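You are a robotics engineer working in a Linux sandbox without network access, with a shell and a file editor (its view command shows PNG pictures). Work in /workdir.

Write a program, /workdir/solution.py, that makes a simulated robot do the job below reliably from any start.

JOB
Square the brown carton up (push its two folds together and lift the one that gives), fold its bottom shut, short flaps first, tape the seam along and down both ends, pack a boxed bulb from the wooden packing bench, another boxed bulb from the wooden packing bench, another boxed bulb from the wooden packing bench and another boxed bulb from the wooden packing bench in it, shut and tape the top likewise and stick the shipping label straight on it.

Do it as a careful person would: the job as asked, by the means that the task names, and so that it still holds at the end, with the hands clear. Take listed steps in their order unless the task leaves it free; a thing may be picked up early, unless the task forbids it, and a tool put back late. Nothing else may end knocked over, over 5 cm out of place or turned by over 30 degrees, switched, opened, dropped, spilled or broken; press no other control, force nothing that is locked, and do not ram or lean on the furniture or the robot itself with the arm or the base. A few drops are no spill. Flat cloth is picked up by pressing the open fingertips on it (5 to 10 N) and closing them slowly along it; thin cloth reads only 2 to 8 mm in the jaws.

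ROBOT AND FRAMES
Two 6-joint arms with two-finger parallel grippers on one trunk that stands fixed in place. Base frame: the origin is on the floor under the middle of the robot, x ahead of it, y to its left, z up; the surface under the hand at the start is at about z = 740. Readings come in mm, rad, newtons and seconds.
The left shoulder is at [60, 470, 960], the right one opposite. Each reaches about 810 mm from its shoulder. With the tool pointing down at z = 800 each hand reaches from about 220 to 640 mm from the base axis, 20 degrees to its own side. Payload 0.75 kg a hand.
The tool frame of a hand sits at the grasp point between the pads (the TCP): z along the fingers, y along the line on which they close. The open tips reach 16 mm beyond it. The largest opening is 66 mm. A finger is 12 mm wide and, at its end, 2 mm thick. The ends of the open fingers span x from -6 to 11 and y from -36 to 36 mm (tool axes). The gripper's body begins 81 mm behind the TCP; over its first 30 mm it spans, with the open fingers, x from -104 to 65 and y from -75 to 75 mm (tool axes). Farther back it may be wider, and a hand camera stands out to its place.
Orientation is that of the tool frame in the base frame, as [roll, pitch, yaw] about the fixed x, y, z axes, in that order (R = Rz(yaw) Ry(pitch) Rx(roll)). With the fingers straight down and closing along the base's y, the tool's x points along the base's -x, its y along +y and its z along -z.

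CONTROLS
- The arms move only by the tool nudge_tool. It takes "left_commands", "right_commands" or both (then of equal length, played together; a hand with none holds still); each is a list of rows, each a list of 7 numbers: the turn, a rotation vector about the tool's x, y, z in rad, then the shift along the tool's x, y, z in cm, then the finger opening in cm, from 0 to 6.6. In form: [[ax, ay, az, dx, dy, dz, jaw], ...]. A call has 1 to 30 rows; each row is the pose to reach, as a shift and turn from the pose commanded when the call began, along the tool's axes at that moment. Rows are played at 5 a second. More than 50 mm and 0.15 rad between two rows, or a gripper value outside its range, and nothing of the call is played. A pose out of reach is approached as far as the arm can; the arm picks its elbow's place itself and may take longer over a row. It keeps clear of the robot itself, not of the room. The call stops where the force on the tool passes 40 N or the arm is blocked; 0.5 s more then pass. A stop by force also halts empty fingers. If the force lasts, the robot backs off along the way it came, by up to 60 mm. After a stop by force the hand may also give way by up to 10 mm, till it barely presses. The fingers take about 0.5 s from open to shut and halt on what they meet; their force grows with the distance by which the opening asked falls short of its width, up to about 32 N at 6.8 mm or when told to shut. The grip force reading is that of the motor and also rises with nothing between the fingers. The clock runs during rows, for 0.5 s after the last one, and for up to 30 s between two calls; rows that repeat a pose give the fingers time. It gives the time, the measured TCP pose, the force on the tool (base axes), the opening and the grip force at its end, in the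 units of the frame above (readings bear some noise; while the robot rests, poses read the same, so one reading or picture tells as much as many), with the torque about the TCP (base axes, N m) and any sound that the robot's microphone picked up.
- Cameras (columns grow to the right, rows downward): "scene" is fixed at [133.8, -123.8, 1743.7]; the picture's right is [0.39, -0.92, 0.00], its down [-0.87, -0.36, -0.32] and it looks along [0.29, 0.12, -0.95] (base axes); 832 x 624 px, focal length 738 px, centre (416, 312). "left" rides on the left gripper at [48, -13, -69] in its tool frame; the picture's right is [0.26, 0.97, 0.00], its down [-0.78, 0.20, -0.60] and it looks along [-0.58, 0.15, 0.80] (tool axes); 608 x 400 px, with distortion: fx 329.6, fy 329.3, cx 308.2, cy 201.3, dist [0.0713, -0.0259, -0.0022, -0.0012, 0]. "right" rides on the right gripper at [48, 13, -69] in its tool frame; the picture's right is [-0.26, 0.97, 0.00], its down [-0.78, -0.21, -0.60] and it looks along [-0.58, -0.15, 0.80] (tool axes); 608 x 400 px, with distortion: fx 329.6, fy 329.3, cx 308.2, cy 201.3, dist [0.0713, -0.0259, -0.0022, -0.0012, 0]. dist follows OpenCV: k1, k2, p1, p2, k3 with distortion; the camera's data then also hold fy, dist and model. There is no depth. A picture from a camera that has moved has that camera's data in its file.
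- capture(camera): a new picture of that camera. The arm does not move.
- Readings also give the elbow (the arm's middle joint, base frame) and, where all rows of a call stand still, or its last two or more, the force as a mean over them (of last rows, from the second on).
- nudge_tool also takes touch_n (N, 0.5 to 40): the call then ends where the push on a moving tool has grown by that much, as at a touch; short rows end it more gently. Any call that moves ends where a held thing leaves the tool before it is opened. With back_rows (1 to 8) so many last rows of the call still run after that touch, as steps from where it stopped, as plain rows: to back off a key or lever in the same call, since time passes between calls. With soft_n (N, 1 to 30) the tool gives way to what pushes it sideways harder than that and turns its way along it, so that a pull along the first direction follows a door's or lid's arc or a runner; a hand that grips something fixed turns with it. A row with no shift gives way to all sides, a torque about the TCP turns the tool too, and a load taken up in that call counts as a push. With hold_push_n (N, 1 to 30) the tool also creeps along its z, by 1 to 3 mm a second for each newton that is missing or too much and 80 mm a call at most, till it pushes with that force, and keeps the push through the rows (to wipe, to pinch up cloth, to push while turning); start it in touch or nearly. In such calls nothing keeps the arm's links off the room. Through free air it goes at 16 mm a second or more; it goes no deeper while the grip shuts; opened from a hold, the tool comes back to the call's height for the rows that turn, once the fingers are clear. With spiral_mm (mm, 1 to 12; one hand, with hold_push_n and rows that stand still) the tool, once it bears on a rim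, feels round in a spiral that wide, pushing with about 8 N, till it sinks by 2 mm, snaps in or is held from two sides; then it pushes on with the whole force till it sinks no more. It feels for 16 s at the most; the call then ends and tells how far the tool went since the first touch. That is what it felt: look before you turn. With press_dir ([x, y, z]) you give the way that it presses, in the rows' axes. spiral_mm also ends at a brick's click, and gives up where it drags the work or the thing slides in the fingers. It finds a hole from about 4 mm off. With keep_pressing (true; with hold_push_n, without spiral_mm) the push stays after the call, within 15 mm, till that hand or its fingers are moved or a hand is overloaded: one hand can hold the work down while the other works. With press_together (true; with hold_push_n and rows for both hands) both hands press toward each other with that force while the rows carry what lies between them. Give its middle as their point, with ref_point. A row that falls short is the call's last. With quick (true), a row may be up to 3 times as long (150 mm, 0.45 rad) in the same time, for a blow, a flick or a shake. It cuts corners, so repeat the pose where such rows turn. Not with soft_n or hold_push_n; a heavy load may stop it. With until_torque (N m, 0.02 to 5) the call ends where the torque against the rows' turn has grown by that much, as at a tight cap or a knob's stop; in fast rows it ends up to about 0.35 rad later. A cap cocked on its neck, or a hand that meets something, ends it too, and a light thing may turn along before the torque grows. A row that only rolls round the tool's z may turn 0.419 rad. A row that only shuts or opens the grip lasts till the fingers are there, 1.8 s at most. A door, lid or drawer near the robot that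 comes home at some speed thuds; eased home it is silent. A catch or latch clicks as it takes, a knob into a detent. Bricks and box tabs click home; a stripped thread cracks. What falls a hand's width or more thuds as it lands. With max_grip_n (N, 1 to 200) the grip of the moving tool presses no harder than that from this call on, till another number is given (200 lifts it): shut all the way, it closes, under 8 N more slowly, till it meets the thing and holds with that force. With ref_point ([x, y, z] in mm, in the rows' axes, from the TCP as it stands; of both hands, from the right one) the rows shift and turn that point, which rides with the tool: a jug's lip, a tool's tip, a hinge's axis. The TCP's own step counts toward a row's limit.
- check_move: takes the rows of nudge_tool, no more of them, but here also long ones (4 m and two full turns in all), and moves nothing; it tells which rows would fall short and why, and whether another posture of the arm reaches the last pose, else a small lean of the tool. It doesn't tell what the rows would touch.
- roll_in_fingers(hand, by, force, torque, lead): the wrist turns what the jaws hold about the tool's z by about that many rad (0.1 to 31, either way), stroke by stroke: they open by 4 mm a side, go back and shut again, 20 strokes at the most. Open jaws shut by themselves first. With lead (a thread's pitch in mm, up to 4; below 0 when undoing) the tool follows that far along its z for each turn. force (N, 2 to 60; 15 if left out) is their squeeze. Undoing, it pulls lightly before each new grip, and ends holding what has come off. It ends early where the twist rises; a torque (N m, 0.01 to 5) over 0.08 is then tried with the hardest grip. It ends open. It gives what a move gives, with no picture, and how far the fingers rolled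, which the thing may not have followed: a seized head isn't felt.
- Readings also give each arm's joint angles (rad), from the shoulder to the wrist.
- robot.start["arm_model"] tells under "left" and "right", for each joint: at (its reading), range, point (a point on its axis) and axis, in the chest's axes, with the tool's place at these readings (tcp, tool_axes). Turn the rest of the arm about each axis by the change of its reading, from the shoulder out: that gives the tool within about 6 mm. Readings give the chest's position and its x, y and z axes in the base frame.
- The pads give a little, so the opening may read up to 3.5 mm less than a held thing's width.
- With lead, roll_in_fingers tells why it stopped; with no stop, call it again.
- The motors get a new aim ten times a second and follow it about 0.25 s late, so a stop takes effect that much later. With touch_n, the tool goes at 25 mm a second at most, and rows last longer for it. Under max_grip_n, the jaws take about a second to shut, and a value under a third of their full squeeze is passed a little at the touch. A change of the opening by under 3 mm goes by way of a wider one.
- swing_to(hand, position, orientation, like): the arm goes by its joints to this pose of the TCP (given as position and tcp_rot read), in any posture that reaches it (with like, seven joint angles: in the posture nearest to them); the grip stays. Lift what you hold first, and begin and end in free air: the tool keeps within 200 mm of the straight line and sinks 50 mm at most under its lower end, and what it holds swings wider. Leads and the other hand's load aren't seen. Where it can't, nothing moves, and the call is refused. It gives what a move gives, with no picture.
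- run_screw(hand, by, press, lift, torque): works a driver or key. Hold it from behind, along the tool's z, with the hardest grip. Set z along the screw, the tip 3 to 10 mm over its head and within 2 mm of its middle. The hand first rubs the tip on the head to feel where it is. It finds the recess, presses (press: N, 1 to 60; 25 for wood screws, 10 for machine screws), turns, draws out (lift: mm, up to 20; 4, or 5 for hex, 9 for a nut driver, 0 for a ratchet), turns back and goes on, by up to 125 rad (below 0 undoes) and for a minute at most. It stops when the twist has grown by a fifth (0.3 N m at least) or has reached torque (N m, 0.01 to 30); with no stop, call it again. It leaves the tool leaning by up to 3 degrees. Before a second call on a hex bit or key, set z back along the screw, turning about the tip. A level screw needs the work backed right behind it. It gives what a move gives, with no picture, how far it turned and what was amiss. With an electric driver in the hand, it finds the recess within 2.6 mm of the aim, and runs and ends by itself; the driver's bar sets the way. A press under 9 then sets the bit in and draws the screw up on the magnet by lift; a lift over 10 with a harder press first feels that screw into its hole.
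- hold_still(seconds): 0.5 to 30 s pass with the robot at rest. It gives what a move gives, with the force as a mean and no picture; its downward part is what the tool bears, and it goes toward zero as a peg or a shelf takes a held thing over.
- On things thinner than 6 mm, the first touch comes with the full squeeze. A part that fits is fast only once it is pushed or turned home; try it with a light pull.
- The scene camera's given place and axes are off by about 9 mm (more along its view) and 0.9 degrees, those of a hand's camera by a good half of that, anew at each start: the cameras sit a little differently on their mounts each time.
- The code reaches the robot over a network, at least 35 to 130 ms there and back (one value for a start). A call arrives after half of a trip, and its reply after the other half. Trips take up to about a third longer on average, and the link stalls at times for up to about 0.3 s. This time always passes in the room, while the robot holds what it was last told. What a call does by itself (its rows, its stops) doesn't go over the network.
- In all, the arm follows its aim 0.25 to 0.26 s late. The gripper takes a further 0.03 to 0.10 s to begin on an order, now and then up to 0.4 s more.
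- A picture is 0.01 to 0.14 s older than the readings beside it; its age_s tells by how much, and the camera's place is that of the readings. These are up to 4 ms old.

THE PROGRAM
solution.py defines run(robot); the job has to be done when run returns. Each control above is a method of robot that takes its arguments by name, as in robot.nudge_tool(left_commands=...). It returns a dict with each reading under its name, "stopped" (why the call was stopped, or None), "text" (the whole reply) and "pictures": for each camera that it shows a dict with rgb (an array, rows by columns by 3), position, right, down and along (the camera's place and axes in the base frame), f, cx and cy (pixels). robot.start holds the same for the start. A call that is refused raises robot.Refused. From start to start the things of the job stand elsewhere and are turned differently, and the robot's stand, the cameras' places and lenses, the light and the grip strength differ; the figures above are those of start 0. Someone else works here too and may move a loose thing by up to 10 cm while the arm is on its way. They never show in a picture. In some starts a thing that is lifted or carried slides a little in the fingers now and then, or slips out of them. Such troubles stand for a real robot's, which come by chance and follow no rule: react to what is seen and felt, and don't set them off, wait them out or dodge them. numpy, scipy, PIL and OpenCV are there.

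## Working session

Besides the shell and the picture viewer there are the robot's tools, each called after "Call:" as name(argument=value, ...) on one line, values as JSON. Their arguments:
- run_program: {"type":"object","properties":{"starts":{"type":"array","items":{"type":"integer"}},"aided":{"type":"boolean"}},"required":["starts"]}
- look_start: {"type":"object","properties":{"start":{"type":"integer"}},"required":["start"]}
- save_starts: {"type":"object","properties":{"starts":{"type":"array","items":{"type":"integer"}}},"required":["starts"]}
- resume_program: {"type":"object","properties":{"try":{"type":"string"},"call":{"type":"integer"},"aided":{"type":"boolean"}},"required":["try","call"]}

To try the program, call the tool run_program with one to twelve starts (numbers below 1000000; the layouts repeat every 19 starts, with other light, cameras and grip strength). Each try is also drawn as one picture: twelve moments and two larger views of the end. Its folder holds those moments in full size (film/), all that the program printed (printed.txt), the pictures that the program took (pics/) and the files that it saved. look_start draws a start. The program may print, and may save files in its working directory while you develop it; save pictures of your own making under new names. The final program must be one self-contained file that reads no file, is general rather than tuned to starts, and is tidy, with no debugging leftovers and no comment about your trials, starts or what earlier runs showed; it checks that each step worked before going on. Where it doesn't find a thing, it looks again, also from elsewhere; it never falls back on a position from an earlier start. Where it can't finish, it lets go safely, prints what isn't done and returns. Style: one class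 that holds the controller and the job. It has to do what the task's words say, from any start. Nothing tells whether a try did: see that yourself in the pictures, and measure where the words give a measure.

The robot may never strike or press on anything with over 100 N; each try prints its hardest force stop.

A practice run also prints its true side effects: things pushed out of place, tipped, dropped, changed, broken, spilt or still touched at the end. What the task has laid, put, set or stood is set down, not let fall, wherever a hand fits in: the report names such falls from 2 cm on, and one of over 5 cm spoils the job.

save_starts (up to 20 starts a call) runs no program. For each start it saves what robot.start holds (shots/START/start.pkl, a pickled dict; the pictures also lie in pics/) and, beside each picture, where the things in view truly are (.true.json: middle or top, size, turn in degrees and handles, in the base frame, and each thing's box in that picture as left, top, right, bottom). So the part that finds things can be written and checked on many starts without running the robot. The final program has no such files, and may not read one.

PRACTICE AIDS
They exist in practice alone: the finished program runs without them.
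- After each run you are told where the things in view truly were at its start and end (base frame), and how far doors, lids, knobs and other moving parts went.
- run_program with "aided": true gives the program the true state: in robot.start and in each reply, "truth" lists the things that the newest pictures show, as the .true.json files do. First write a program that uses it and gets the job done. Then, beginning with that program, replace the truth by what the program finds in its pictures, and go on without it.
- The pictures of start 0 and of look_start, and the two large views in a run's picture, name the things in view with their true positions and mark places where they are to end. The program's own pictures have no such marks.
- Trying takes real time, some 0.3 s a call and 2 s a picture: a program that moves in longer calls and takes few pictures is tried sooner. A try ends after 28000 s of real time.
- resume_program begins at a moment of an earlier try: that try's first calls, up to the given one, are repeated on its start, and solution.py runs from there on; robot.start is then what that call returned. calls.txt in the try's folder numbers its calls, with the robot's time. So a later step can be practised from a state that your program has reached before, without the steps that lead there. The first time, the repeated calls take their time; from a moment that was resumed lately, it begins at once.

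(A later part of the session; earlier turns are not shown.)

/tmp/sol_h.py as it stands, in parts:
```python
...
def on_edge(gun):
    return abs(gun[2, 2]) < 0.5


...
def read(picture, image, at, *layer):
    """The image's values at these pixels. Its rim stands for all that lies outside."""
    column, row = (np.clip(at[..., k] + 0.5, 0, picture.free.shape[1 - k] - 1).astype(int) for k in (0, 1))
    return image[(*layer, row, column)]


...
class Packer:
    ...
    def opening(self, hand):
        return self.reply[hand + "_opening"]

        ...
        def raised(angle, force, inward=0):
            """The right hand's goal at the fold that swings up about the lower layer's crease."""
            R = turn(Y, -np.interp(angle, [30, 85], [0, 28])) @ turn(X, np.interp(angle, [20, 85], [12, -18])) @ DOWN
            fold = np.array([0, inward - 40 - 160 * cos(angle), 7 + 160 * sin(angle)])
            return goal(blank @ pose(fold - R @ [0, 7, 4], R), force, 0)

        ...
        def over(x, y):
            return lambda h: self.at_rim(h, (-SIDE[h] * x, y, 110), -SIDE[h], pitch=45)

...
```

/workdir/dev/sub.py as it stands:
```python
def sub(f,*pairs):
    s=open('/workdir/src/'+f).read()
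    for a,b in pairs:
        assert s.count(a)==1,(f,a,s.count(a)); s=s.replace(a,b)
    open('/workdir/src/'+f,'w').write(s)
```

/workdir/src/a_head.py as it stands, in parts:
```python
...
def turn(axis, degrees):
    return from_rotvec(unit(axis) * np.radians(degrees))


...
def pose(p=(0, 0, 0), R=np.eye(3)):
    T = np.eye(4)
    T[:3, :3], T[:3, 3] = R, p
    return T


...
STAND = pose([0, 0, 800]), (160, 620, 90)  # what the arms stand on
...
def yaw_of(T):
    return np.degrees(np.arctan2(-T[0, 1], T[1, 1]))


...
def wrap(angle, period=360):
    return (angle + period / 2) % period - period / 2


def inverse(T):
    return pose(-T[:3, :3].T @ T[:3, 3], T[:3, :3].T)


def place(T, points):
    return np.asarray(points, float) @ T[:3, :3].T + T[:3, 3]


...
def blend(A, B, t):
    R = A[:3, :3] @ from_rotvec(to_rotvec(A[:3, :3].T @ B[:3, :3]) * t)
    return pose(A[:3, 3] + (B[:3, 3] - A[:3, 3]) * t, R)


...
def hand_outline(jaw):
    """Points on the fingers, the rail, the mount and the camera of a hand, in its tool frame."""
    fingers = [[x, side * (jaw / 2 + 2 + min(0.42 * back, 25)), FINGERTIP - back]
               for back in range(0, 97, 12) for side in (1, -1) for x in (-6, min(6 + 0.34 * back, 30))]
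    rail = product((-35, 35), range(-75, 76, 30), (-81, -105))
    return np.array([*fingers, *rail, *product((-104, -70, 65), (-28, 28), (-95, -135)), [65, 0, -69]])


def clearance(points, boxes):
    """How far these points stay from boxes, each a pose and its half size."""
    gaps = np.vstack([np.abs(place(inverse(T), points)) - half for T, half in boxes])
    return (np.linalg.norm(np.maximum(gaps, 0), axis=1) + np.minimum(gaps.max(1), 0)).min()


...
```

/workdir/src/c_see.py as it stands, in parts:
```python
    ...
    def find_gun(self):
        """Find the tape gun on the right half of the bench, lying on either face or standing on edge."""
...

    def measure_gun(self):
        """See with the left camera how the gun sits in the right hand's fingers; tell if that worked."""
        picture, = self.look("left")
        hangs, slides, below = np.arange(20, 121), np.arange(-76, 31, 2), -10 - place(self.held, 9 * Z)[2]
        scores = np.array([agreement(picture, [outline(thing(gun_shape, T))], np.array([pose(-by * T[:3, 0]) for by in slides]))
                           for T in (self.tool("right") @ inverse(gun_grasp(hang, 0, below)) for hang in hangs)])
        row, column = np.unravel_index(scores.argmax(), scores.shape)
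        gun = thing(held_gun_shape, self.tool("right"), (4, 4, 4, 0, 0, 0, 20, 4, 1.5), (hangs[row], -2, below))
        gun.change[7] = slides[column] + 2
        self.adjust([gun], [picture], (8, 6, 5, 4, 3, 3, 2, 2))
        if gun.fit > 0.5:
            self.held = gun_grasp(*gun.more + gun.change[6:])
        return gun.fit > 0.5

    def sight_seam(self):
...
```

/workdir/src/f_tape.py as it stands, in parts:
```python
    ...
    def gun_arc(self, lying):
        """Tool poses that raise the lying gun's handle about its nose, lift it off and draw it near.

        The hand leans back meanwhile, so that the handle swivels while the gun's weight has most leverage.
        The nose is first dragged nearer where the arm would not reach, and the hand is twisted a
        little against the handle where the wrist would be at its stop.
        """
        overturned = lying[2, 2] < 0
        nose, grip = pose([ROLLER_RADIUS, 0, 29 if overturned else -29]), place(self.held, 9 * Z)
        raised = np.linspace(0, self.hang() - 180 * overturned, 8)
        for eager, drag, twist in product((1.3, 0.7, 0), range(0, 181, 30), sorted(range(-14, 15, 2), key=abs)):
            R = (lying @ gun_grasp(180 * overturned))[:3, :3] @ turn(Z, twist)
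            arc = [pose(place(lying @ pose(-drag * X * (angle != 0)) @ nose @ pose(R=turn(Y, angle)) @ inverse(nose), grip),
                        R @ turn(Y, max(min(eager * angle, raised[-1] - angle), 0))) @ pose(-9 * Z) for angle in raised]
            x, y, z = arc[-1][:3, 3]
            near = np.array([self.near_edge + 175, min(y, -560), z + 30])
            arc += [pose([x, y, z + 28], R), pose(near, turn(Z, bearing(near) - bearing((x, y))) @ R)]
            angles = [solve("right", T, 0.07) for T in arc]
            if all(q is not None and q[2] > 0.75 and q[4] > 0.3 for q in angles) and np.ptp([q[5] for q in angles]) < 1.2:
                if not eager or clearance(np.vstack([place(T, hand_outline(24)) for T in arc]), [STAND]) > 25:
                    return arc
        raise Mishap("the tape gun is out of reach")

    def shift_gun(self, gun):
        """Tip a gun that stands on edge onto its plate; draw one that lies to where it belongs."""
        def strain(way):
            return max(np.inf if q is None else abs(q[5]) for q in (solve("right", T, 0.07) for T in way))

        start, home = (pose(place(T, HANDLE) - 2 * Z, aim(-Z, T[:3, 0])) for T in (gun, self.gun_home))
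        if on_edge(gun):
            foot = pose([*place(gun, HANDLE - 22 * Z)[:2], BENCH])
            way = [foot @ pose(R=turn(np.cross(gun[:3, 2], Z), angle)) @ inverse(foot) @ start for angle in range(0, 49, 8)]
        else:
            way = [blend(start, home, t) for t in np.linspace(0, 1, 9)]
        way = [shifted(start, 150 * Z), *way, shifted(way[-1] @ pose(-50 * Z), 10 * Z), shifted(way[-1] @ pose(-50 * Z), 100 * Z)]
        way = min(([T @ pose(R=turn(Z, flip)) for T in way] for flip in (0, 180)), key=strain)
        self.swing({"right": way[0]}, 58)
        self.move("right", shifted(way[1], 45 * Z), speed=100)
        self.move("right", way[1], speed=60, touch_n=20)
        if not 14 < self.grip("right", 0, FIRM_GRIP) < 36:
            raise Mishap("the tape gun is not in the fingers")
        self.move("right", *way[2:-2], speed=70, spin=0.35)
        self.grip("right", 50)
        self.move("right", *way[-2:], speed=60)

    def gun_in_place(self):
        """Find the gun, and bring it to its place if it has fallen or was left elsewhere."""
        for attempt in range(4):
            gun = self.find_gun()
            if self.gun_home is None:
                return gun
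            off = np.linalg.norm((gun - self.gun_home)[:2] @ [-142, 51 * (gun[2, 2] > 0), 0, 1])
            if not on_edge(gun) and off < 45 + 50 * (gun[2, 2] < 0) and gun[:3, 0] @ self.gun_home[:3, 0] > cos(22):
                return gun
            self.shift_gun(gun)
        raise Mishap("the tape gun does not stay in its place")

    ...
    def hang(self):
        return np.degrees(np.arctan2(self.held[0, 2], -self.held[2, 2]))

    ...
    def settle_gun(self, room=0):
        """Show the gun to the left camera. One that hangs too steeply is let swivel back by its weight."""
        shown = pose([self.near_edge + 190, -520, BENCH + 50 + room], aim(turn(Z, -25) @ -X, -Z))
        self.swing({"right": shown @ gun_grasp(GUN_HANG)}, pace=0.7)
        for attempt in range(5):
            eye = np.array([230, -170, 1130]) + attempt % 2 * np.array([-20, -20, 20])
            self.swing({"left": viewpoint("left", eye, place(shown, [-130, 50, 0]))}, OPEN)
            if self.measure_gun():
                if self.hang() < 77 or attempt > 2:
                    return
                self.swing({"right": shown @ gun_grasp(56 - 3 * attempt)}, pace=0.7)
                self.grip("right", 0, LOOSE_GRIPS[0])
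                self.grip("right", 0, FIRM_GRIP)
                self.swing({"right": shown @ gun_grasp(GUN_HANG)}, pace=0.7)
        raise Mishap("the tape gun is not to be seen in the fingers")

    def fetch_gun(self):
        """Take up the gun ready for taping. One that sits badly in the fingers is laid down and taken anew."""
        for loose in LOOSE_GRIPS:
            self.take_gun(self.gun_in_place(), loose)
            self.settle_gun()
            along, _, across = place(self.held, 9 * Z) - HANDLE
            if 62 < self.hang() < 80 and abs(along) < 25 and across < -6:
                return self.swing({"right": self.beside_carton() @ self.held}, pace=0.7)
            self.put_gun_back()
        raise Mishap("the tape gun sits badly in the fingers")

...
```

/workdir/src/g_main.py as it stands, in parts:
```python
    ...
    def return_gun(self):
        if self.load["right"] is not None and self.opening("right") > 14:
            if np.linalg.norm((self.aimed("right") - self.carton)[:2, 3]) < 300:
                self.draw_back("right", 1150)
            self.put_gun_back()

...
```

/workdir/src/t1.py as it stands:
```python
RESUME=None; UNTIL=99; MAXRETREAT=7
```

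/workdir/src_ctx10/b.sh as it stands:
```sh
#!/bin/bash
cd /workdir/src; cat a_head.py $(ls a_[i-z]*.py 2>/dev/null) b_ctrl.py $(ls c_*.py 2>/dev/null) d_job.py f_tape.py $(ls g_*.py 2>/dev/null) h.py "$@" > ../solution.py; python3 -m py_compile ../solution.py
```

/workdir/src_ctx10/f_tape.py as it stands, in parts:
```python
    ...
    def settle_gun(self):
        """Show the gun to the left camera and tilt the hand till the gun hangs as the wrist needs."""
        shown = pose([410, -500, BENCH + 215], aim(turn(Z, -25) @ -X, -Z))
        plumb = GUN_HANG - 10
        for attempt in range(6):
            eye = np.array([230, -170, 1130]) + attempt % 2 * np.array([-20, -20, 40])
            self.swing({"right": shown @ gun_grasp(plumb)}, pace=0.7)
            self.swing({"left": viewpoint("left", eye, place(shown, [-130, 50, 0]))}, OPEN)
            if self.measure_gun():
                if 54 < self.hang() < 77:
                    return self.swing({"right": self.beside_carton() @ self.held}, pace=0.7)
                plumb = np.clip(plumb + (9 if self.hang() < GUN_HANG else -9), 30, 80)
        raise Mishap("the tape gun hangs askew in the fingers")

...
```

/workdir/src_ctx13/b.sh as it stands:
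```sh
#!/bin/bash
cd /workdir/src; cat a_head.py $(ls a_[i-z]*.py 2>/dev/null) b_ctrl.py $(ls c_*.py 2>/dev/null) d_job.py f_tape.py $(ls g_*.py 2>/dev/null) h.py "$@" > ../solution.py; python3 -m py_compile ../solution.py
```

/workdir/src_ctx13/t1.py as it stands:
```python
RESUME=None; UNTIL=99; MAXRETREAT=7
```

```bash
cd /workdir/src; cat a_head.py b_ctrl.py
```

```text
"""Set up a folding carton with two arms, pack four boxed bulbs, tape it and label it.

Lengths are in mm, forces in N. Poses are 4 x 4 matrices in the base frame. Joint angles are
in rad, other angles in degrees.
"""
from copy import copy
from functools import partial
from itertools import product
from types import SimpleNamespace

import cv2
import numpy as np
from scipy.spatial.transform import Rotation

X, Y, Z = np.eye(3)
HANDS = ("left", "right")
CAMERAS = (*HANDS, "scene")
SIDE = {"left": 1, "right": -1}

# The arms: links, joint ranges, and how the soft joints give way.
LINKS = np.array([[0, 0, 0], [59.55, 0, 300], [0, 0, 200], [0, 0, 100], [0, 0, 104.7], [0, 0, 95]])
JOINT_LOW = np.array([-3.054, -1.815, 0.035, -3.054, -1.832, -3.054])
JOINT_HIGH = np.array([3.054, 1.221, 3.106, 3.054, 2.199, 3.054])
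STIFFNESS = np.array([68, 265, 200, 36, 65, 12.0])  # N m / rad
FRICTION = np.array([3, 11, 7.5, 4, 4, 3]) / 1000  # rad by which a joint trails its aim
SAG = np.array([0, 15, 12, 80, 25, 0]) / 1000  # rad for each m of gravity's lever
FINGERTIP = 16
OPEN = 66

# Where the hand cameras sit on the tools; the pictures' data give the same.
CAMERA_AT = np.array([48, -13, -69])
CAMERA_AXES = np.array([[0.26, 0.97, 0], [-0.78, 0.2, -0.6], [-0.58, 0.15, 0.8]])

# Joint angles from which each hand's camera surveys the bench.
SURVEY = np.array([[0.65, 0.04, 1.67, -0.03, 1.64, -0.39], [0.56, -0.39, 2.42, 0.28, 0.53, -1.62],
                   [1.2, 0.39, 1.55, -0.88, 1.05, -1.8], [1.0, 0.78, 0.78, 0.0, 1.55, -0.59],
                   [1.07, 0.65, 0.73, 0.08, 1.92, 0.25], [0.67, 0.07, 2.22, 1.67, 0.94, -0.08],
                   [-0.14, 0.39, 1.84, 0.82, 1.88, -0.92], [-0.2, -0.06, 2.27, 1.49, 1.03, 2.05]])

# How far off things may be (mm and rad): six joints and a mount, one picture, a thing on the bench.
ERROR_SPREAD = {hand: np.array([0.018, 0.005, 0.006, 0.05, 0.02, 0.035, 3, 3, 7, 0.007, 0.007, 0.007]) for hand in HANDS}
ERROR_SPREAD["scene"] = np.array([0, 0, 0, 0, 0, 0, 6, 6, 14, 0.012, 0.012, 0.012])
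POSE_SLACK = np.array([1, 1, 1, 0.0035, 0.0035, 0.0035])
FLAT = (40, 40, 0, 0, 0, 0.3)
KNOWN = (4, 4, 0, 0, 0, 0.06)
EDGE_NOISE = 2.5  # pixels
CLEAR_EDGE = 0.04  # change of brightness for each pixel
DIRECTIONS = 12
WHITE, BROWN, RED, DARK = range(DIRECTIONS, DIRECTIONS + 4)

# The things. A carton's frame lies in the middle of its walls: y along the seam, z up.
BENCH = 740
HALF = np.array([80, 120, 56])
FLAP = 80
CARD = 3.5
BULB = np.array([44, 24, 24])
BULB_ROOM = np.array(list(product(range(-52, 53, 26), range(-42, 43, 21), [0])))  # with the fingers beside it
GUN_WEIGHT = 3.7
GUN_MASS_CENTRE = np.array([-105, 50, 0])  # from the roller: x to the nose, y to the roll's side
GUN_PLATE = [(x, y, -32) for x, y in ((-184, 16), (-49, 2), (-5, -10), (1, 1), (-82, 71), (-185, 70), (-184, 16))]
HANDLE = np.array([-218, 34, 0])  # where it is held
ROLLER_RADIUS = 11.5
GUN_HANG = 68
HANDLE_PLAY = 6.3  # how far a push on the roller turns the handle in the fingers
TOP = 58  # the shut flaps' outer face
FLOOR = -50  # the inner face of the shut bottom
TAPE_LEG = 55
FEEDER = 75
LABEL = np.array([57, 38])
LABEL_ACROSS = 35
LABEL_PINCH = 12
LABEL_PITCH = 28

TRIES = 5

# Forces.
SQUEEZE = 8
WALL_PRESS = 6
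TOP_PRESS = 9
HOLD_PRESS = 14
LOOSE_GRIPS = 9, 6.5, 12  # these let the gun's handle swivel between the pads
FIRM_GRIP = 24


class Mishap(Exception):
    """A step did not go as it should."""


def unit(v):
    return np.asarray(v, float) / np.linalg.norm(v)


def sin(degrees):
    return np.sin(np.radians(degrees))


def cos(degrees):
    return np.cos(np.radians(degrees))


def from_rotvec(v):
    return cv2.Rodrigues(np.asarray(v, float))[0]


def to_rotvec(R):
    return Rotation.from_matrix(R).as_rotvec()


def turn(axis, degrees):
    return from_rotvec(unit(axis) * np.radians(degrees))


def aim(z, x):
    """The rotation with this z axis and its x axis as near to x as can be."""
    z = unit(z)
    x = unit(x - z * (x @ z))
    return np.column_stack([x, np.cross(z, x), z])


def pose(p=(0, 0, 0), R=np.eye(3)):
    T = np.eye(4)
    T[:3, :3], T[:3, 3] = R, p
    return T


DOWN = aim(-Z, -X)
STAND = pose([0, 0, 800]), (160, 620, 90)  # what the arms stand on


def flat(x, y, z, yaw):
    return pose([x, y, z], turn(Z, yaw))


def yaw_of(T):
    return np.degrees(np.arctan2(-T[0, 1], T[1, 1]))


def bearing(point):
    """The direction in which a point lies from the right shoulder."""
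    return np.degrees(np.arctan2(point[1] + 470, point[0] - 60))


def wrap(angle, period=360):
    return (angle + period / 2) % period - period / 2


def inverse(T):
    return pose(-T[:3, :3].T @ T[:3, 3], T[:3, :3].T)


def place(T, points):
    return np.asarray(points, float) @ T[:3, :3].T + T[:3, 3]


def shifted(T, by):
    return pose(T[:3, 3] + by, T[:3, :3])


def apart(A, B):
    """Distance and angle (rad) between two poses."""
    return np.linalg.norm(A[:3, 3] - B[:3, 3]), np.linalg.norm(to_rotvec(A[:3, :3].T @ B[:3, :3]))


def gap_between(A, B):
    """The shift and turn, in A's axes, that take A to B."""
    D = inverse(A) @ B
    return np.r_[D[:3, 3], to_rotvec(D[:3, :3])]


def blend(A, B, t):
    R = A[:3, :3] @ from_rotvec(to_rotvec(A[:3, :3].T @ B[:3, :3]) * t)
    return pose(A[:3, 3] + (B[:3, 3] - A[:3, 3]) * t, R)


def tips_at(point, R):
    """The tool pose that has the middle of the fingertips at this point."""
    return pose(np.asarray(point, float) - FINGERTIP * R[:, 2], R)


def goal(T, force=(0, 0, 0), jaw=None, point=None):
    """A tool pose, the force that the tool exerts there (at point, else the TCP), and the jaw."""
    lever = np.zeros(3) if point is None else (point - T[:3, 3]) / 1000
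    return T, np.r_[force, np.cross(lever, force)], jaw


def forward(hand, q):
    """The tool pose at these joint angles, and each joint's place and axis."""
    roll = -SIDE[hand] * Z
    T = pose([60, 470 * SIDE[hand], 960])
    points, axes = [], []
    for angle, axis, link in zip(q, (roll, Y, Y, roll, Y, roll), LINKS):
        points.append(T[:3, 3])
        axes.append(T[:3, :3] @ axis)
        R = from_rotvec(axis * angle)
        T = T @ pose(R @ link, R)
    return T, np.array(points), np.array(axes)


def solve(hand, T, margin=0.0):
    """The joint angles for a tool pose, with the wrist bent forward; None if out of reach."""
    side = SIDE[hand]
    wrist = T[:3, 3] - LINKS[4:, 2].sum() * T[:3, 2] - [60, 470 * side, 960]
    upper, fore, crank = np.linalg.norm(LINKS[1]), 300, np.arctan2(LINKS[1, 0], LINKS[1, 2])
    bend = (wrist @ wrist - upper ** 2 - fore ** 2) / (2 * upper * fore)
    if abs(bend) > 1:
        return None
    bend, heading = np.arccos(bend), np.arctan2(wrist[1], wrist[0])
    lift = np.arctan2(np.hypot(*wrist[:2]), wrist[2]) - crank
    lift -= np.arctan2(fore * np.sin(bend), upper + fore * np.cos(bend))
    M = (from_rotvec(Z * heading) @ from_rotvec(Y * (lift + bend + crank))).T @ T[:3, :3]
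    q = np.array([-side * heading, lift, bend + crank, -side * np.arctan2(M[1, 2], M[0, 2]),
                  np.arccos(np.clip(M[2, 2], -1, 1)), -side * np.arctan2(M[2, 1], -M[2, 0])])
    fits = (q > JOINT_LOW + margin).all() and (q < JOINT_HIGH - margin).all()
    return q if fits and bend > 2 * margin and q[4] > margin else None


def camera_on(hand):
    """The pose of a hand's camera in its tool frame."""
    mirror = np.array([1, SIDE[hand], 1])
    return pose(CAMERA_AT * mirror, aim(CAMERA_AXES[2] * mirror, CAMERA_AXES[0] * mirror * SIDE[hand]))


def viewpoint(hand, eye, target):
    """A tool pose in reach that puts the camera at eye, looking at target, as level as can be."""
    level = aim(target - eye, np.cross(Z, target - eye))
    for roll in sorted(range(-180, 180, 15), key=abs):
        T = pose(eye, level @ turn(Z, roll)) @ inverse(camera_on(hand))
        if solve(hand, T, 0.1) is not None:
            return T
    raise Mishap("a viewpoint is out of reach")


def hand_outline(jaw):
    """Points on the fingers, the rail, the mount and the camera of a hand, in its tool frame."""
    fingers = [[x, side * (jaw / 2 + 2 + min(0.42 * back, 25)), FINGERTIP - back]
               for back in range(0, 97, 12) for side in (1, -1) for x in (-6, min(6 + 0.34 * back, 30))]
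    rail = product((-35, 35), range(-75, 76, 30), (-81, -105))
    return np.array([*fingers, *rail, *product((-104, -70, 65), (-28, 28), (-95, -135)), [65, 0, -69]])


def clearance(points, boxes):
    """How far these points stay from boxes, each a pose and its half size."""
    gaps = np.vstack([np.abs(place(inverse(T), points)) - half for T, half in boxes])
    return (np.linalg.norm(np.maximum(gaps, 0), axis=1) + np.minimum(gaps.max(1), 0)).min()


def bulb_grasp(lean, back):
    """The tool's pose in a bulb's frame: leaning along the bulb, and back from its middle that way."""
    return pose([-back, 0, BULB[2] - 7], aim(X * sin(lean) - Z * cos(lean), X))


def gun_grasp(hang, along=0, below=0):
    """The tool's pose in the gun's frame when the nose hangs down from the fingers by this angle.

    along and below tell how far the fingers have crept over the handle.
    """
    return pose(HANDLE + [along, 0, -11 - below], turn(Y, -hang) @ aim(-Z, X)) @ pose(-9 * Z)


class Packer:
    """The controller of both arms and the job."""

    def __init__(self, robot):
        self.robot = robot
        self.reply = robot.start
        self.error = {c: np.zeros(12) for c in CAMERAS}  # true minus read: six joints, then the mount
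        self.on_tool = {}  # where the readings put each hand's camera
        self.fingers = {}  # the pixels that a hand's open fingers cover
        self.slack = {h: np.zeros(6) for h in HANDS}  # the side from which friction holds each joint
        self.load = {h: None for h in HANDS}  # weight and centre of what a hand carries
        self.jaw = {h: OPEN for h in HANDS}
        self.sent, self.target, self.angles = {}, {}, {}
        self.heard = []
        self.again = False  # whether the step in hand has gone wrong before
        self.folds = None  # the carton's shear and flaps; None while it is a flat blank
        self.doubts = []  # the states that the carton may still be in, if it was not seen since
        self.taken_from = None  # where the left hand took the bulb that it holds
        self.gun_home = None
        self.has_label = False
        self.label_twist = 0  # of the hand against the label, where the arm would not reach otherwise
        for camera in HANDS:
            self.on_tool[camera] = inverse(self.read_pose(camera)) @ given_pose(robot.start["pictures"][camera])

    # ------------------------------------------------------------------ the arms

    def read_pose(self, hand):
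        R = Rotation.from_euler("xyz", self.reply[hand + "_tcp_rot"]).as_matrix()
        return pose(self.reply[hand + "_position"], R)

    def read_angles(self, hand):
        q = solve(hand, self.read_pose(hand))
        return np.delete(self.reply[hand + "_joint angles"], 2) if q is None else q

    def tool(self, hand):
        """Where the tool truly is."""
        return forward(hand, self.read_angles(hand) + self.error[hand][:6])[0]

    def aimed(self, hand):
        return self.target[hand][0]

    def miss(self, hand):
        """How far the tool stands from where it was aimed."""
        return (self.tool(hand) - self.aimed(hand))[:3, 3]

    def opening(self, hand):
        return self.reply[hand + "_opening"]

    def synchronise(self, hand):
        """Command the pose in which the arm stands, so that the commanded pose is known again."""
        q = self.read_angles(hand) + self.error[hand][:6]
        self.angles[hand], self.slack[hand] = q, np.zeros(6)
        self.target[hand] = goal(forward(hand, q)[0])
        self.sent[hand] = T = self.command(hand, q, np.zeros(6))
        self.reply = self.robot.swing_to(
            hand=hand, position=T[:3, 3].tolist(), like=list(self.reply[hand + "_joint angles"]),
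            orientation=Rotation.from_matrix(T[:3, :3]).as_euler("xyz").tolist())

    def command(self, hand, q, wrench):
        """The pose to command so that the soft joints come to q and the tool exerts the wrench."""
        T, points, axes = forward(hand, q)
        if self.load[hand] is not None:
            weight, centre = self.load[hand]
            wrench = wrench + goal(T, weight * Z, point=place(T, centre))[1]
        torque = np.cross(axes, T[:3, 3] - points) @ wrench[:3] / 1000 + axes @ wrench[3:]
        lever = np.zeros(6)
        for mass, joints in ((points[2], 2), (points[4], 4), (place(T, -100 * Z), 6)):
            lever[:joints] += (np.cross(mass - points, -Z) * axes).sum(1)[:joints] / 1000
        self.slack[hand] = np.clip(self.slack[hand] + (q - self.angles[hand]) / 0.004, -1, 1)
        self.angles[hand] = q
        lead = torque / STIFFNESS + FRICTION * self.slack[hand] - SAG * lever
        return forward(hand, q - self.error[hand][:6] + lead)[0]

    def play(self, steps, **options):
        """Play steps, each a goal for every moving hand, five a second."""
        hands = list(steps[0])
        angles = [{h: solve(h, step[h][0]) for h in hands} for step in steps]
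        if any(q is None for step in angles for q in step.values()):
            raise Mishap("a pose is out of reach")
        rows, last = [], self.sent
        for step, q in zip(steps, angles):
            poses = {h: self.command(h, q[h], step[h][1]) for h in hands}
            self.target.update(step)
            self.jaw.update({h: step[h][2] for h in hands if step[h][2] is not None})
            count = int(max(max(np.divide(apart(last[h], poses[h]), (48, 0.145))) for h in hands)) + 1
            rows += [{h: (blend(last[h], poses[h], (k + 1) / count), self.jaw[h]) for h in hands}
                     for k in range(count)]
            last = poses
        for first in range(0, len(rows), 30):
            if not self.send(rows[first:first + 30], options):
                for hand in hands:
                    self.synchronise(hand)
                raise Mishap("the arm was stopped")

    def send(self, rows, options):
        commands = {}
        for hand in rows[0]:
            steps = [(inverse(self.sent[hand]) @ row[hand][0], row[hand][1]) for row in rows]
            commands[hand + "_commands"] = [
                np.r_[to_rotvec(D[:3, :3]), D[:3, 3] / 10, jaw / 10].tolist() for D, jaw in steps]
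            self.sent[hand] = rows[-1][hand][0]
        self.reply = self.robot.nudge_tool(**commands, **options)
        self.heard += [line for line in self.reply["text"].splitlines() if "heard: " in line]
        return not self.reply["stopped"] and "hand out of reach" not in self.reply["text"]

    def follow(self, waypoints, speed=170, spin=0.55, **options):
        """Go in straight lines through waypoints, each a pose or goal for every moving hand."""
        steps, last = [], self.target
        for waypoint in waypoints:
            goals = {h: g if isinstance(g, tuple) else goal(g) for h, g in waypoint.items()}
            seconds = max(max(*np.divide(apart(last[h][0], g[0]), (speed, spin)),
                              np.linalg.norm(g[1][:3] - last[h][1][:3]) / 15) for h, g in goals.items())
            count = max(1, int(np.ceil(seconds * 5)))
            steps += [{h: (blend(last[h][0], T, t), last[h][1] + (wrench - last[h][1]) * t, jaw)
                       for h, (T, wrench, jaw) in goals.items()} for t in np.arange(1, count + 1) / count]
            last = goals
        return self.play(steps, **options)

    def move(self, hand, *goals, **options):
        return self.follow([{hand: g} for g in goals], **options)

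    def together(self, *makers, **options):
        """Move both hands; each maker gives the next goal of a hand."""
        return self.follow([{h: make(h) for h in HANDS} for make in makers], **options)

    def swing(self, poses, jaw=None, pace=1):
        """Take hands to their poses joint by joint, through free air."""
        ends = {h: solve(h, T) for h, T in poses.items()}
        if any(q is None for q in ends.values()):
            raise Mishap("a pose is out of reach")
        count = max(2, int(max(np.abs(q - self.angles[h]).max() for h, q in ends.items()) / 0.15))
        return self.follow([{h: goal(forward(h, self.angles[h] + (q - self.angles[h]) * t)[0], jaw=jaw)
                             for h, q in ends.items()} for t in np.arange(1, count + 1) / count],
                           speed=230 * pace, spin=0.7 * pace)

    def press_down(self, hand, on_surface, force):
        """Press on a level surface. The arm's push falls short by as much as the hand sinks, so follow it."""
        up = 0
        self.move(hand, on_surface(0, 0), speed=45)
        for attempt in range(3):
            self.move(hand, on_surface(up, force), speed=30)
            if self.miss(hand)[2] > -1:
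                return
            up += self.miss(hand)[2]

    def grip(self, hand, jaw, force=200):
        self.play([{hand: (*self.target[hand][:2], jaw)}] * 3, max_grip_n=force)
        return self.opening(hand)

    def wait(self, seconds):
        self.reply = self.robot.hold_still(seconds=seconds)
```

```bash
cd /workdir/src; cat > /tmp/e.py <<'EOF'
exec(open('/workdir/dev/sub.py').read())
sub('f_tape.py',
('''        The hand leans back meanwhile, so that the handle swivels while the gun's weight has most leverage.
''',''),
('''        raised = np.linspace(0, self.hang() - 180 * overturned, 8)
        for eager, drag, twist in product((1.3, 0.7, 0), range(0, 181, 30), sorted(range(-14, 15, 2), key=abs)):
''','''        for drag, twist in product(range(0, 181, 30), sorted(range(-14, 15, 2), key=abs)):
'''),
('''            arc = [pose(place(lying @ pose(-drag * X * (angle != 0)) @ nose @ pose(R=turn(Y, angle)) @ inverse(nose), grip),
                        R @ turn(Y, max(min(eager * angle, raised[-1] - angle), 0))) @ pose(-9 * Z) for angle in raised]
''','''            arc = [pose(place(lying @ pose(-drag * X * (angle != 0)) @ nose @ pose(R=turn(Y, angle)) @ inverse(nose), grip), R)
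                   @ pose(-9 * Z) for angle in np.linspace(0, self.hang() - 180 * overturned, 8)]
'''),
('''                if not eager or clearance(np.vstack([place(T, hand_outline(24)) for T in arc]), [STAND]) > 25:
                    return arc
''','''                return arc
'''),
('''        """Tip a gun that stands on edge onto its plate; draw one that lies to where it belongs."""
''','''        """Draw the gun to its place, turning it where there is room. One that stands on edge is then tipped over."""
'''),
('''        if on_edge(gun):
            foot''','''        home[2, 3], twist = start[2, 3], wrap(yaw_of(home) - yaw_of(start))
        if abs(twist) > 35:
            middle = [self.near_edge / 2 + 318, -620, start[2, 3]]
            way = [pose(middle, turn(Z, angle) @ start[:3, :3]) @ pose(-76 * X) for angle in np.linspace(0, np.clip(twist, -120, 120), 7)]
            way = [start, *way] + [home] * int(abs(twist) < 120)
        elif on_edge(gun):
            foot'''),
('''            way = [blend(start, home, t) for t in np.linspace(0, 1, 9)]
''','''            way = [start, home]
'''),
('''        for attempt in range(4):
            gun = self.find_gun()''','''        for attempt in range(6):
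            gun = self.find_gun()'''),
('''            if self.measure_gun():
''','''            if self.measure_gun(0.62 - 0.03 * attempt):
'''),
('if 62 < self.hang() < 80 and','if 49 < self.hang() < 77 and'),
)
sub('c_see.py',
('''    def measure_gun(self):
        """See with the left camera how the gun sits in the right hand's fingers; tell if that worked."""''',
'''    def measure_gun(self, enough):
        """See with the left camera how the gun sits in the right hand's fingers; tell if its edges fit well enough."""'''),
('''        if gun.fit > 0.5:
''','''        if gun.fit > enough:
'''),
('return gun.fit > 0.5\n','return gun.fit > enough\n'))
sub('g_main.py',('''self.opening("right") > 14:''','''14 < self.opening("right") < 30:'''))
sub('a_head.py',('''STAND = pose([0, 0, 800]), (160, 620, 90)  # what the arms stand on
''',''))
EOF
python3 /tmp/e.py; grep -n "STAND\|measure_gun" *.py ../dev/mock.py; cat h.py | sed -n 1,209p
```

```text
c_see.py:279:    def measure_gun(self, enough):
f_tape.py:94:            if self.measure_gun(0.62 - 0.03 * attempt):
h.py:149:    def measure_gun(s):
h.py:151:        fit=super().measure_gun(); say('   gun in hand',fit,round(s._fit,2),'hang',round(s.hang(),1),'at',place(s.held,9*Z).round(1))

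# ======================= development harness =======================
from scipy.optimize import least_squares
import pickle, os, sys, traceback, glob
np.set_printoptions(precision=2,suppress=True,linewidth=200)
MOCK=os.getcwd().startswith('/tmp/mock')
_log=sys.stdout if MOCK else open('log.txt','w')
def say(*a): print(*a,file=_log,flush=True)
def f0(v): return '['+' '.join(str(int(round(float(x)))) for x in v)+']'
def hand_points(j):
    P=[]
    for z in (16,0,-25,-50,-80):
        for s in (1,-1):
            for x in (-6,min(6+(16-z)*.34,30)): P.append([x,s*(j/2+2+min((16-z)*.42,25)),z])
    P+=[[x,y,z] for x in (-35,35) for y in (-75,-35,0,35,75) for z in (-81,-105)]
    P+=[[x,y,z] for x in (-104,-70) for y in (-25,25) for z in (-95,-135)]+[[65,y,z] for y in (-30,30) for z in (-69,-120)]
    P+=[[35*cos(a),35*sin(a),z] for a in range(0,360,60) for z in (-150,-200,-235)]
    return np.array(P)
def boxdist(T,half,P):
    d=np.abs(place(inverse(T),P))-half
    return (np.linalg.norm(np.maximum(d,0),axis=1)+np.minimum(d.max(1),0)).min()
class Dev(Packer):
    QUIET=True; WATCH=('brown carton','shipping label')
    def __init__(s,robot):
        if RESUME and not MOCK:
            s.robot=robot; s.reply=robot.start
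        else: super().__init__(robot); s.number=0
        s.truth={}; s.shown={}; s.states={}; s.tr=[]; s.note(robot.start)
        if RESUME and not MOCK:
            S=min((pickle.load(open(f,'rb')) for f in glob.glob(f'/workdir/runs/{RESUME}*/states.pkl')),key=lambda S:min(abs(k-s.reply['time'])+np.linalg.norm(pickle.loads(v).get('sent',{}).get('left',np.eye(4))[:3,3]-s.reply['left_position'])/100 for k,v in S.items())); s.states={k:v for k,v in S.items() if k<=s.reply['time']+.35}
            say('resume',s.reply['time'],max(s.states)); s.__dict__.update(pickle.loads(s.states[max(s.states)])); s.doubts=[]; s.__dict__.setdefault('gun_home',None); s.__dict__.setdefault('has_label',False)
    def keep(s):
        s.states[round(s.reply['time'],1)]=pickle.dumps({k:v for k,v in s.__dict__.items() if k not in('robot','reply','states','shown','tr','pictures','doubts','handle_seen') and not callable(v) and k[0]!='_'})
        pickle.dump(s.states,open('states.pkl','wb'))
    def note(s,r):
        s.tr=r.get('truth',[])
        for t in s.tr:
            if t['name']=='boxed bulb': s.tb=getattr(s,'tb',[])[-11:]+[t]
            if t['name']!='boxed bulb': s.truth[t['name'].replace('brown carton ','')]=t
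    def show(s):
        o=[]
        for t in s.tr:
            n=t['name'].replace('brown carton ','')
            if 'now' in t: o.append(f"{''.join(w[0] for w in n.split())}={t['now']:.0f}")
            elif n in s.WATCH: o.append(f"{n.split()[-1]}{f0(t['centre'])}y{t['yaw']:.0f}t{t['tilt']}")
        key=lambda x:x.split('=')[0].split('[')[0]; o=[x.replace('=-0','=0') for x in sorted(o)]
        new=[x for x in o if s.shown.get(key(x))!=x and key(x) not in('rw','bw')]; s.shown.update({key(x):x for x in o})
        if new and not MOCK: say('   T:',' '.join(new))
    def obstacles(s):
        e=getattr(s,'near_edge',205)+35
        o={'plat':(pose([0,0,800]),[160,420,90])}
        if hasattr(s,'label'):
            o['feeder']=(s.label@pose([14,0,-38]),[72,60,38]); o['leaflet']=(pose([e+305+50+5,-190+s.dy,873],turn(Y,19.7)),[5,210,143])
            fn=[f.name for f in traceback.extract_stack()]
            if 'swing' in fn or 'square' in fn or 'carry' in fn:
                for k,b in s.bulbs.items(): o[f'bulb{k}']=(b,BULB)
                if s.load['right'] is None: o['roll']=(s.gun0@pose([-101,60,0]),[50,50,29]); o['handle']=(s.gun0@pose([-231,34,0]),[64,11,14])
            if ('swing' in fn or 'take_gun' in fn or 'put_gun_back' in fn) and s.folds is not None: o['carton']=(s.carton,[82,122,58 if s.folds[2]>=90 else 100 if s.folds[2]>45 else 136])
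        return o
    def play(s,steps,**kw):
        for h in steps[0]:
            for i,st in enumerate(steps):
                if solve(h,st[h][0]) is None: say('UNREACHABLE',h,i,len(steps),f0(st[h][0][:3,3]),st[h][0][:3,2],'wrist',np.linalg.norm(place(st[h][0],-200*Z)-[60,470*SIDE[h],960]).round()); break
        if MOCK:
            o=[]
            for h in steps[0]:
                Q=np.array([solve(h,st[h][0]) for st in steps if solve(h,st[h][0]) is not None]).reshape(-1,6)
                if len(Q) and (np.abs(np.diff(Q,axis=0)).max(initial=0)>.5 or (Q-JOINT_LOW).min()<.06 or (JOINT_HIGH-Q).min()<.06 or Q[:,4].min()<.15 or Q[:,2].min()<.45): o.append(f'{h} joints {Q.min(0)} {Q.max(0)}')
                P=np.vstack([place(st[h][0],hand_points(st[h][2] if st[h][2] is not None else s.jaw[h])) for st in steps])
                if s.load[h] is not None: P=np.vstack([P]+[place(st[h][0]@inverse(s.held),GUNP) for st in steps])
                if s.load[h] is not None and s.load[h][0]>3:
                    lo=min(place(st[h][0]@inverse(s.held),GUNP)[:,2].min() for st in steps)-BENCH
                    if lo<18: o.append(f'gun low {lo:.0f}')
                if h=='left' and s.has_label and 'swing' in [f.name for f in traceback.extract_stack()]: P=np.vstack([P]+[place(st[h][0],[[-38,0,115],[38,0,115]]) for st in steps])
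                for n,(T,half) in s.obstacles().items():
                    d=boxdist(T,np.array(half),P)
                    if d<10: o.append(f'{h} {n} {d:.0f}')
            if len(steps[0])==2 or True:
                d=min(np.linalg.norm(place(st.get('left',s.target['left'])[0],hand_points(66))[:,None]-place(st.get('right',s.target['right'])[0],hand_points(66)),axis=2).min() for st in steps)
                if d<35: o.append(f'hands {d:.0f}')
            if o: say('  !',s.where(),'; '.join(o))
        return super().play(steps,**kw)
    def where(s):
        st=[f for f in traceback.extract_stack() if f.name not in('play','follow','move','together','send','swing','where','watch','look','find','find_carton','see_carton','confirm','unmoved','grip','<module>','run','_run_code')]
        return f'{st[-1].name}:{st[-1].lineno}' if st else ''
    def send(s,rows,options):
        ok=super().send(rows,options); L=s.reply
        if not MOCK and not (s.QUIET and ok):
            say(f"t{L['time']:.1f} {s.where()} "+' | '.join(f"{h[0]} {f0(s.tool(h)[:3,3])} e{f0(s.tool(h)[:3,3]-s.aimed(h)[:3,3])} F{f0(L[h+'_ft_force'])} j{L[h+'_opening']}" for h in rows[0]))
        if L['stopped']: say('   STOP',L['stopped'][:160])
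        for l in L['text'].split('\n'):
            if l and l!=L["stopped"] and not l.startswith(('left_','right_','time','chest','left joints allow','right joints allow','stops so far','heard: rip')): say('   >>',l[:200])
        return ok
    def capture(s,camera):
        r=s.robot.capture(camera=camera); s.note(r); s.show(); return s.picture_from(camera,r['pictures'][camera])
    def look(s,*c): return [] if MOCK else super().look(*c)
    def press_down(s,hand,*a):
        super().press_down(hand,*a)
        if not MOCK and hand=='left': say('   hold',f0(s.miss(hand)),'z',round(s.tool(hand)[2,3]-s.carton[2,3],1),'F',f0(s.reply[hand+'_ft_force']))
    def grip(s,hand,jaw,force=200):
        o=super().grip(hand,jaw,force)
        if not MOCK and jaw==0: say('   grip',hand,o,s.reply[hand+'_gripper_force'])
        return 20 if MOCK and hand=='right' else o
    def survey(s):
        if not MOCK:
            t0=time.process_time(); super().survey(); say('  bench',round(s.near_edge),round(s.left_end),'blank',xyy(s.blank),'label',xyy(s.label),*[xyy(b) for b in s.bulbs.values()],'cpu',round(time.process_time()-t0))
            return say('  ',*[f0(s.error[c]*([1e3]*6+[1]*3+[1e3]*3)) for c in CAMERAS])
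        k=int(os.environ.get('K',10))
        L={}; exec(open('/workdir/dev/layouts.py').read().replace("__name__=='__main__'","0"),L); o,b=L['things'](k)
        lw=o.get('left wall',o.get('back wall')); yaw=np.degrees(np.arctan2(-lw['axis'][1],-lw['axis'][0]))
        s.blank=flat(*lw['centre'][:2],740,yaw)@pose([0,-120 if 'left wall' in o else 80,0])
        s.bulbs=dict(enumerate(sorted([flat(*t['centre'],t['yaw']) for t in b],key=lambda T:-T[1,3]))); t=o['shipping label']; s.label=flat(*t['centre'],t['yaw']+90)
        dx,dy=SHIFT.get(k,(0,0)); s.near_edge=205+dx; s.left_end=390+dy; s.dy=dy
        g=[float(v) for v in os.environ.get('G','424,-548,5').split(',')]; s.gun0=flat(g[0]+dx,g[1]+dy,769,g[2])@pose([142,-51,0])
        for h in HANDS: s.synchronise(h)
        s.park()
    def calibrate(s,*a):
        th=super().calibrate(*a); say('  fits',f0([t.fit*100 for t in th])); return th
    def find(s,items,hands=HANDS,**k):
        if not MOCK: return super().find(items,hands,**k)
        s.watch(items[0].guess[:3,3],hands); return items[0]
    def locate(s,item,pictures):
        g=item.guess; super().locate(item,pictures)
        say('   locate',getattr(item.shape,'__name__','stuck')[:6],xyy(pose_of(item)),'z',round(item.guess[2,3]),'d',f0(pose_of(item)[:2,3]-g[:2,3]),f0(item.more+item.change[6:]),'fit',round(item.fit,2),int(item.count)); return item
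    def confirm(s,item,hand,*a):
        if MOCK: return item.guess
        g=item.guess; s._all=[]
        try: return super().confirm(item,hand,*a)
        finally:
            item=max(s._all,key=lambda e:e.fit-apart(g,e.guess)[0]/400)
            say('   confirm',item.shape.__name__[:5],xyy(pose_of(item)),'d',(pose_of(item)-g)[:2,3].round(1),round(wrap(yaw_of(pose_of(item))-yaw_of(g)),1),'fit',round(item.fit,2),int(item.count),'tint',round(colour_share(s._pic,item),2),f0([e.fit*100 for e in s._all]))
    def adjust(s,things,*a,**k): super().adjust(things,*a,**k); s._fit=things[0].fit; s._pic=a[0][0]; s._all=getattr(s,'_all',[])[-2:]+[things[0]]
    def gun_has_slid(s):
        r=not MOCK and super().gun_has_slid()
        if r: say('   >> slid')
        return r
    def unmoved(s):
        if not MOCK: super().unmoved()
    def likeliest(s,item,pictures):
        if len(pictures)==1:
            n=s.search(item,pictures,(20,20),range(-6,7,2))[0]; f=s.search(item,pictures,(120,120),range(-39,40,3))[0]
            say('   hover',s.where(),round(n[0]),f0((n[1]-item.guess)[:2,3]),'far',round(f[0]),f0((f[1]-item.guess)[:2,3]))
        return super().likeliest(item,pictures)
    def find_gun(s):
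        if MOCK:
            for eye in ((320,-500,1100),(410,-600,1080),(250,-620,1050)): s.swing({'right':viewpoint('right',np.array(eye),np.array([450,-530,BENCH]))},OPEN)
            return s.gun0
        G=super().find_gun(); t=s.truth.get('red tape gun'); say('   gun',xyy(G),xyy(flat(*t['centre'],t['yaw'])@pose([142,-51,0])) if t else ''); return G
    def measure_gun(s):
        if MOCK: s.held=gun_grasp(float(os.environ.get('H',70))); return 1
        fit=super().measure_gun(); say('   gun in hand',fit,round(s._fit,2),'hang',round(s.hang(),1),'at',place(s.held,9*Z).round(1))
        if s.truth:
            s.capture('left'); H,x=s.true_gun(); say('     true',x[:3].round(1),place(H,9*Z).round(1),'roller err',(inverse(s.held)-inverse(H))[:3,3].round(1))
        return fit
    def sight_seam(s): return np.eye(4) if MOCK else super().sight_seam()
    def see_roller(s,eye):
        b=(inverse(s.carton)@s.tool('right')@inverse(s.held))[:3,3]
        if MOCK: return (b[0]-3 if b[1]<-130 else 0),b[2]+3,True
        r=super().see_roller(eye); o=''
        if s.truth: H,x=s.true_gun(); o=f"true {f0((inverse(s.carton)@s.tool('right')@inverse(H))[:3,3])} {f0(x[:2])}"
        say('   roller',np.round(r[:2],1),r[2],'believed',b.round(1),'hang',round(s.hang(),1),o); return r
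    def shift_gun(s,gun): say('   >> shift gun',xyy(gun),gun[2,2].round(1)); super().shift_gun(gun)
    def tape_shows(s):
        r=MOCK or super().tape_shows(); say('   tape shows',r); return r
    def move(s,hand,*g,**k):
        super().move(hand,*g,**k)
        if not MOCK and k.get('speed') in(26,12) and hand=='right':
            w=(s.aimed('right')@pose(R=turn(Y,0))@inverse(s.held))[:3,3]; m=(place(s.tool('right')@inverse(s.aimed('right')),w)-w)@s.carton[:3,:3]
            o=''
            if s.truth:
                s.capture('scene'); H,x=s.true_gun(); G=inverse(s.carton)@s.tool('right')@inverse(H); o=f'true roller {f0(G[:3,3])} hang,pry {f0(x[:2])}'
            say('   feel',m.round(1),'along',place(s.held,9*Z)[0].round(1),o)
    def pick_bulb(s,*a): s._hold=super().pick_bulb(*a); return s._hold
    def release_bulb(s,jaw):
        if s.truth and not MOCK and hasattr(s,'_hold'):
            s.note(s.robot.capture(camera='left')); B=s.tool('left')@inverse(s._hold); t=min((t for t in s.tr if t['name']=='boxed bulb'),key=lambda t:np.linalg.norm(t['centre']-B[:3,3]),default=None)
            if t: say('   held bulb',f0(place(inverse(B),t['centre'])),'tilt',t.get('tilt'),'miss',f0(s.miss('left')))
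        super().release_bulb(jaw)
    def look_for_bulbs(s): super().look_for_bulbs(); say('   bulbs',*[xyy(b)+'E'*int(on_end(b)) for b in s.bulbs.values()])
    def label_shows(s): return MOCK or super().label_shows()
    def retreat(s):
        say('RETREAT',traceback.format_exc().strip().split('\n')[-1],[f'{f.name}:{f.lineno}' for f in traceback.extract_tb(sys.exc_info()[2])][2:]); s.retreats=getattr(s,'retreats',0)+1
        if s.retreats>MAXRETREAT: raise SystemError('too many retreats')
        super().retreat()
    def true_gun(s):
        t=s.truth['red tape gun']; T=s.tool('right')
        mk=lambda x:pose(x[3:],turn(X,x[2])@turn(Z,x[1])@gun_grasp(x[0])[:3,:3])
        def f(x):
            G=T@inverse(mk(x))
            return np.r_[place(G,[-142,51,0])-t['centre'],place(G,HANDLE0)-t['handles'][0],np.degrees(np.arccos(G[2,2]))-t['tilt'],x[2]*.3,(x[4]-33)*.2]
        r=least_squares(f,[70,0,0,-220,34,0])
        return mk(r.x),r.x
    def run(s):
        steps=s.steps()
        for s.number in range(s.number,min(len(steps),UNTIL+1)):
            what,step=steps[s.number]; s.keep(); say('==',s.number,what,round(s.reply['time'],1))
            if not s.attempt(what,step): return say('FAILED',what)
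        s.number+=1; s.keep(); say('== end',round(s.reply['time'],1))
import time
def xyy(T): return '('+' '.join(f'{v:.0f}' for v in (*T[:2,3],yaw_of(T)))+')'
RESUME=None; UNTIL=99; MAXRETREAT=2
SHIFT={10:(0,100),1:(50,-50),5:(50,50),14:(50,50),8:(50,50),13:(50,50),3:(50,50),11:(50,50),2:(50,-50),6:(50,-50),16:(50,-50),17:(50,0),12:(50,0),9:(50,0)}
GUNP=np.array([[-101+53*cos(a),60.5+53*sin(a),z] for a in range(0,360,30) for z in (-28,28)]+[[x,y,z] for x in (11,-60) for y in (-11,11) for z in (-28,28)])
HANDLE0=np.array([-236,34,0])
def go(s): s.run()
def run(robot):
    s=Dev(robot)
    try: go(s)
    except Exception as e: say('ABORT',repr(e)); say('' if isinstance(e,SystemError) else traceback.format_exc()[-900:]); print('ABORT',repr(e))
```

```bash
cd /workdir/src; sed -i 's/def measure_gun(s):/def measure_gun(s,enough):/; s/fit=super().measure_gun();/fit=super().measure_gun(enough);/' h.py; ./b.sh t1.py; for H in 50 76; do echo H $H; H=$H python3 ../dev/mock.py 10 2>&1 | grep -v "^==" | tail -8; done; K=1 H=76 python3 ../dev/mock.py 10 2>&1 | grep -v "^==" | tail -8
```

```text
H 50
  ! put_gun_back:1548 gun low 1
   tape shows True
  ! take_label:1588 left feeder 3
  ! take_label:1589 left feeder -6
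  ! press:1606 hands 23
  ! press_down:644 hands 28
  ! press_down:646 hands 33
mock done 419 calls 1126 s
H 76
  ! put_gun_back:1548 gun low 1
   tape shows True
  ! take_label:1588 left feeder 3
  ! take_label:1589 left feeder -6
  ! press:1606 hands 23
  ! press_down:644 hands 28
  ! press_down:646 hands 33
mock done 415 calls 1125 s
  ! put_gun_back:1548 gun low 1
   tape shows True
  ! take_label:1588 left feeder 2
  ! take_label:1589 left feeder -6
  ! press:1606 hands 22
  ! press_down:644 hands 27
  ! press_down:646 hands 32
mock done 424 calls 1142 s
```

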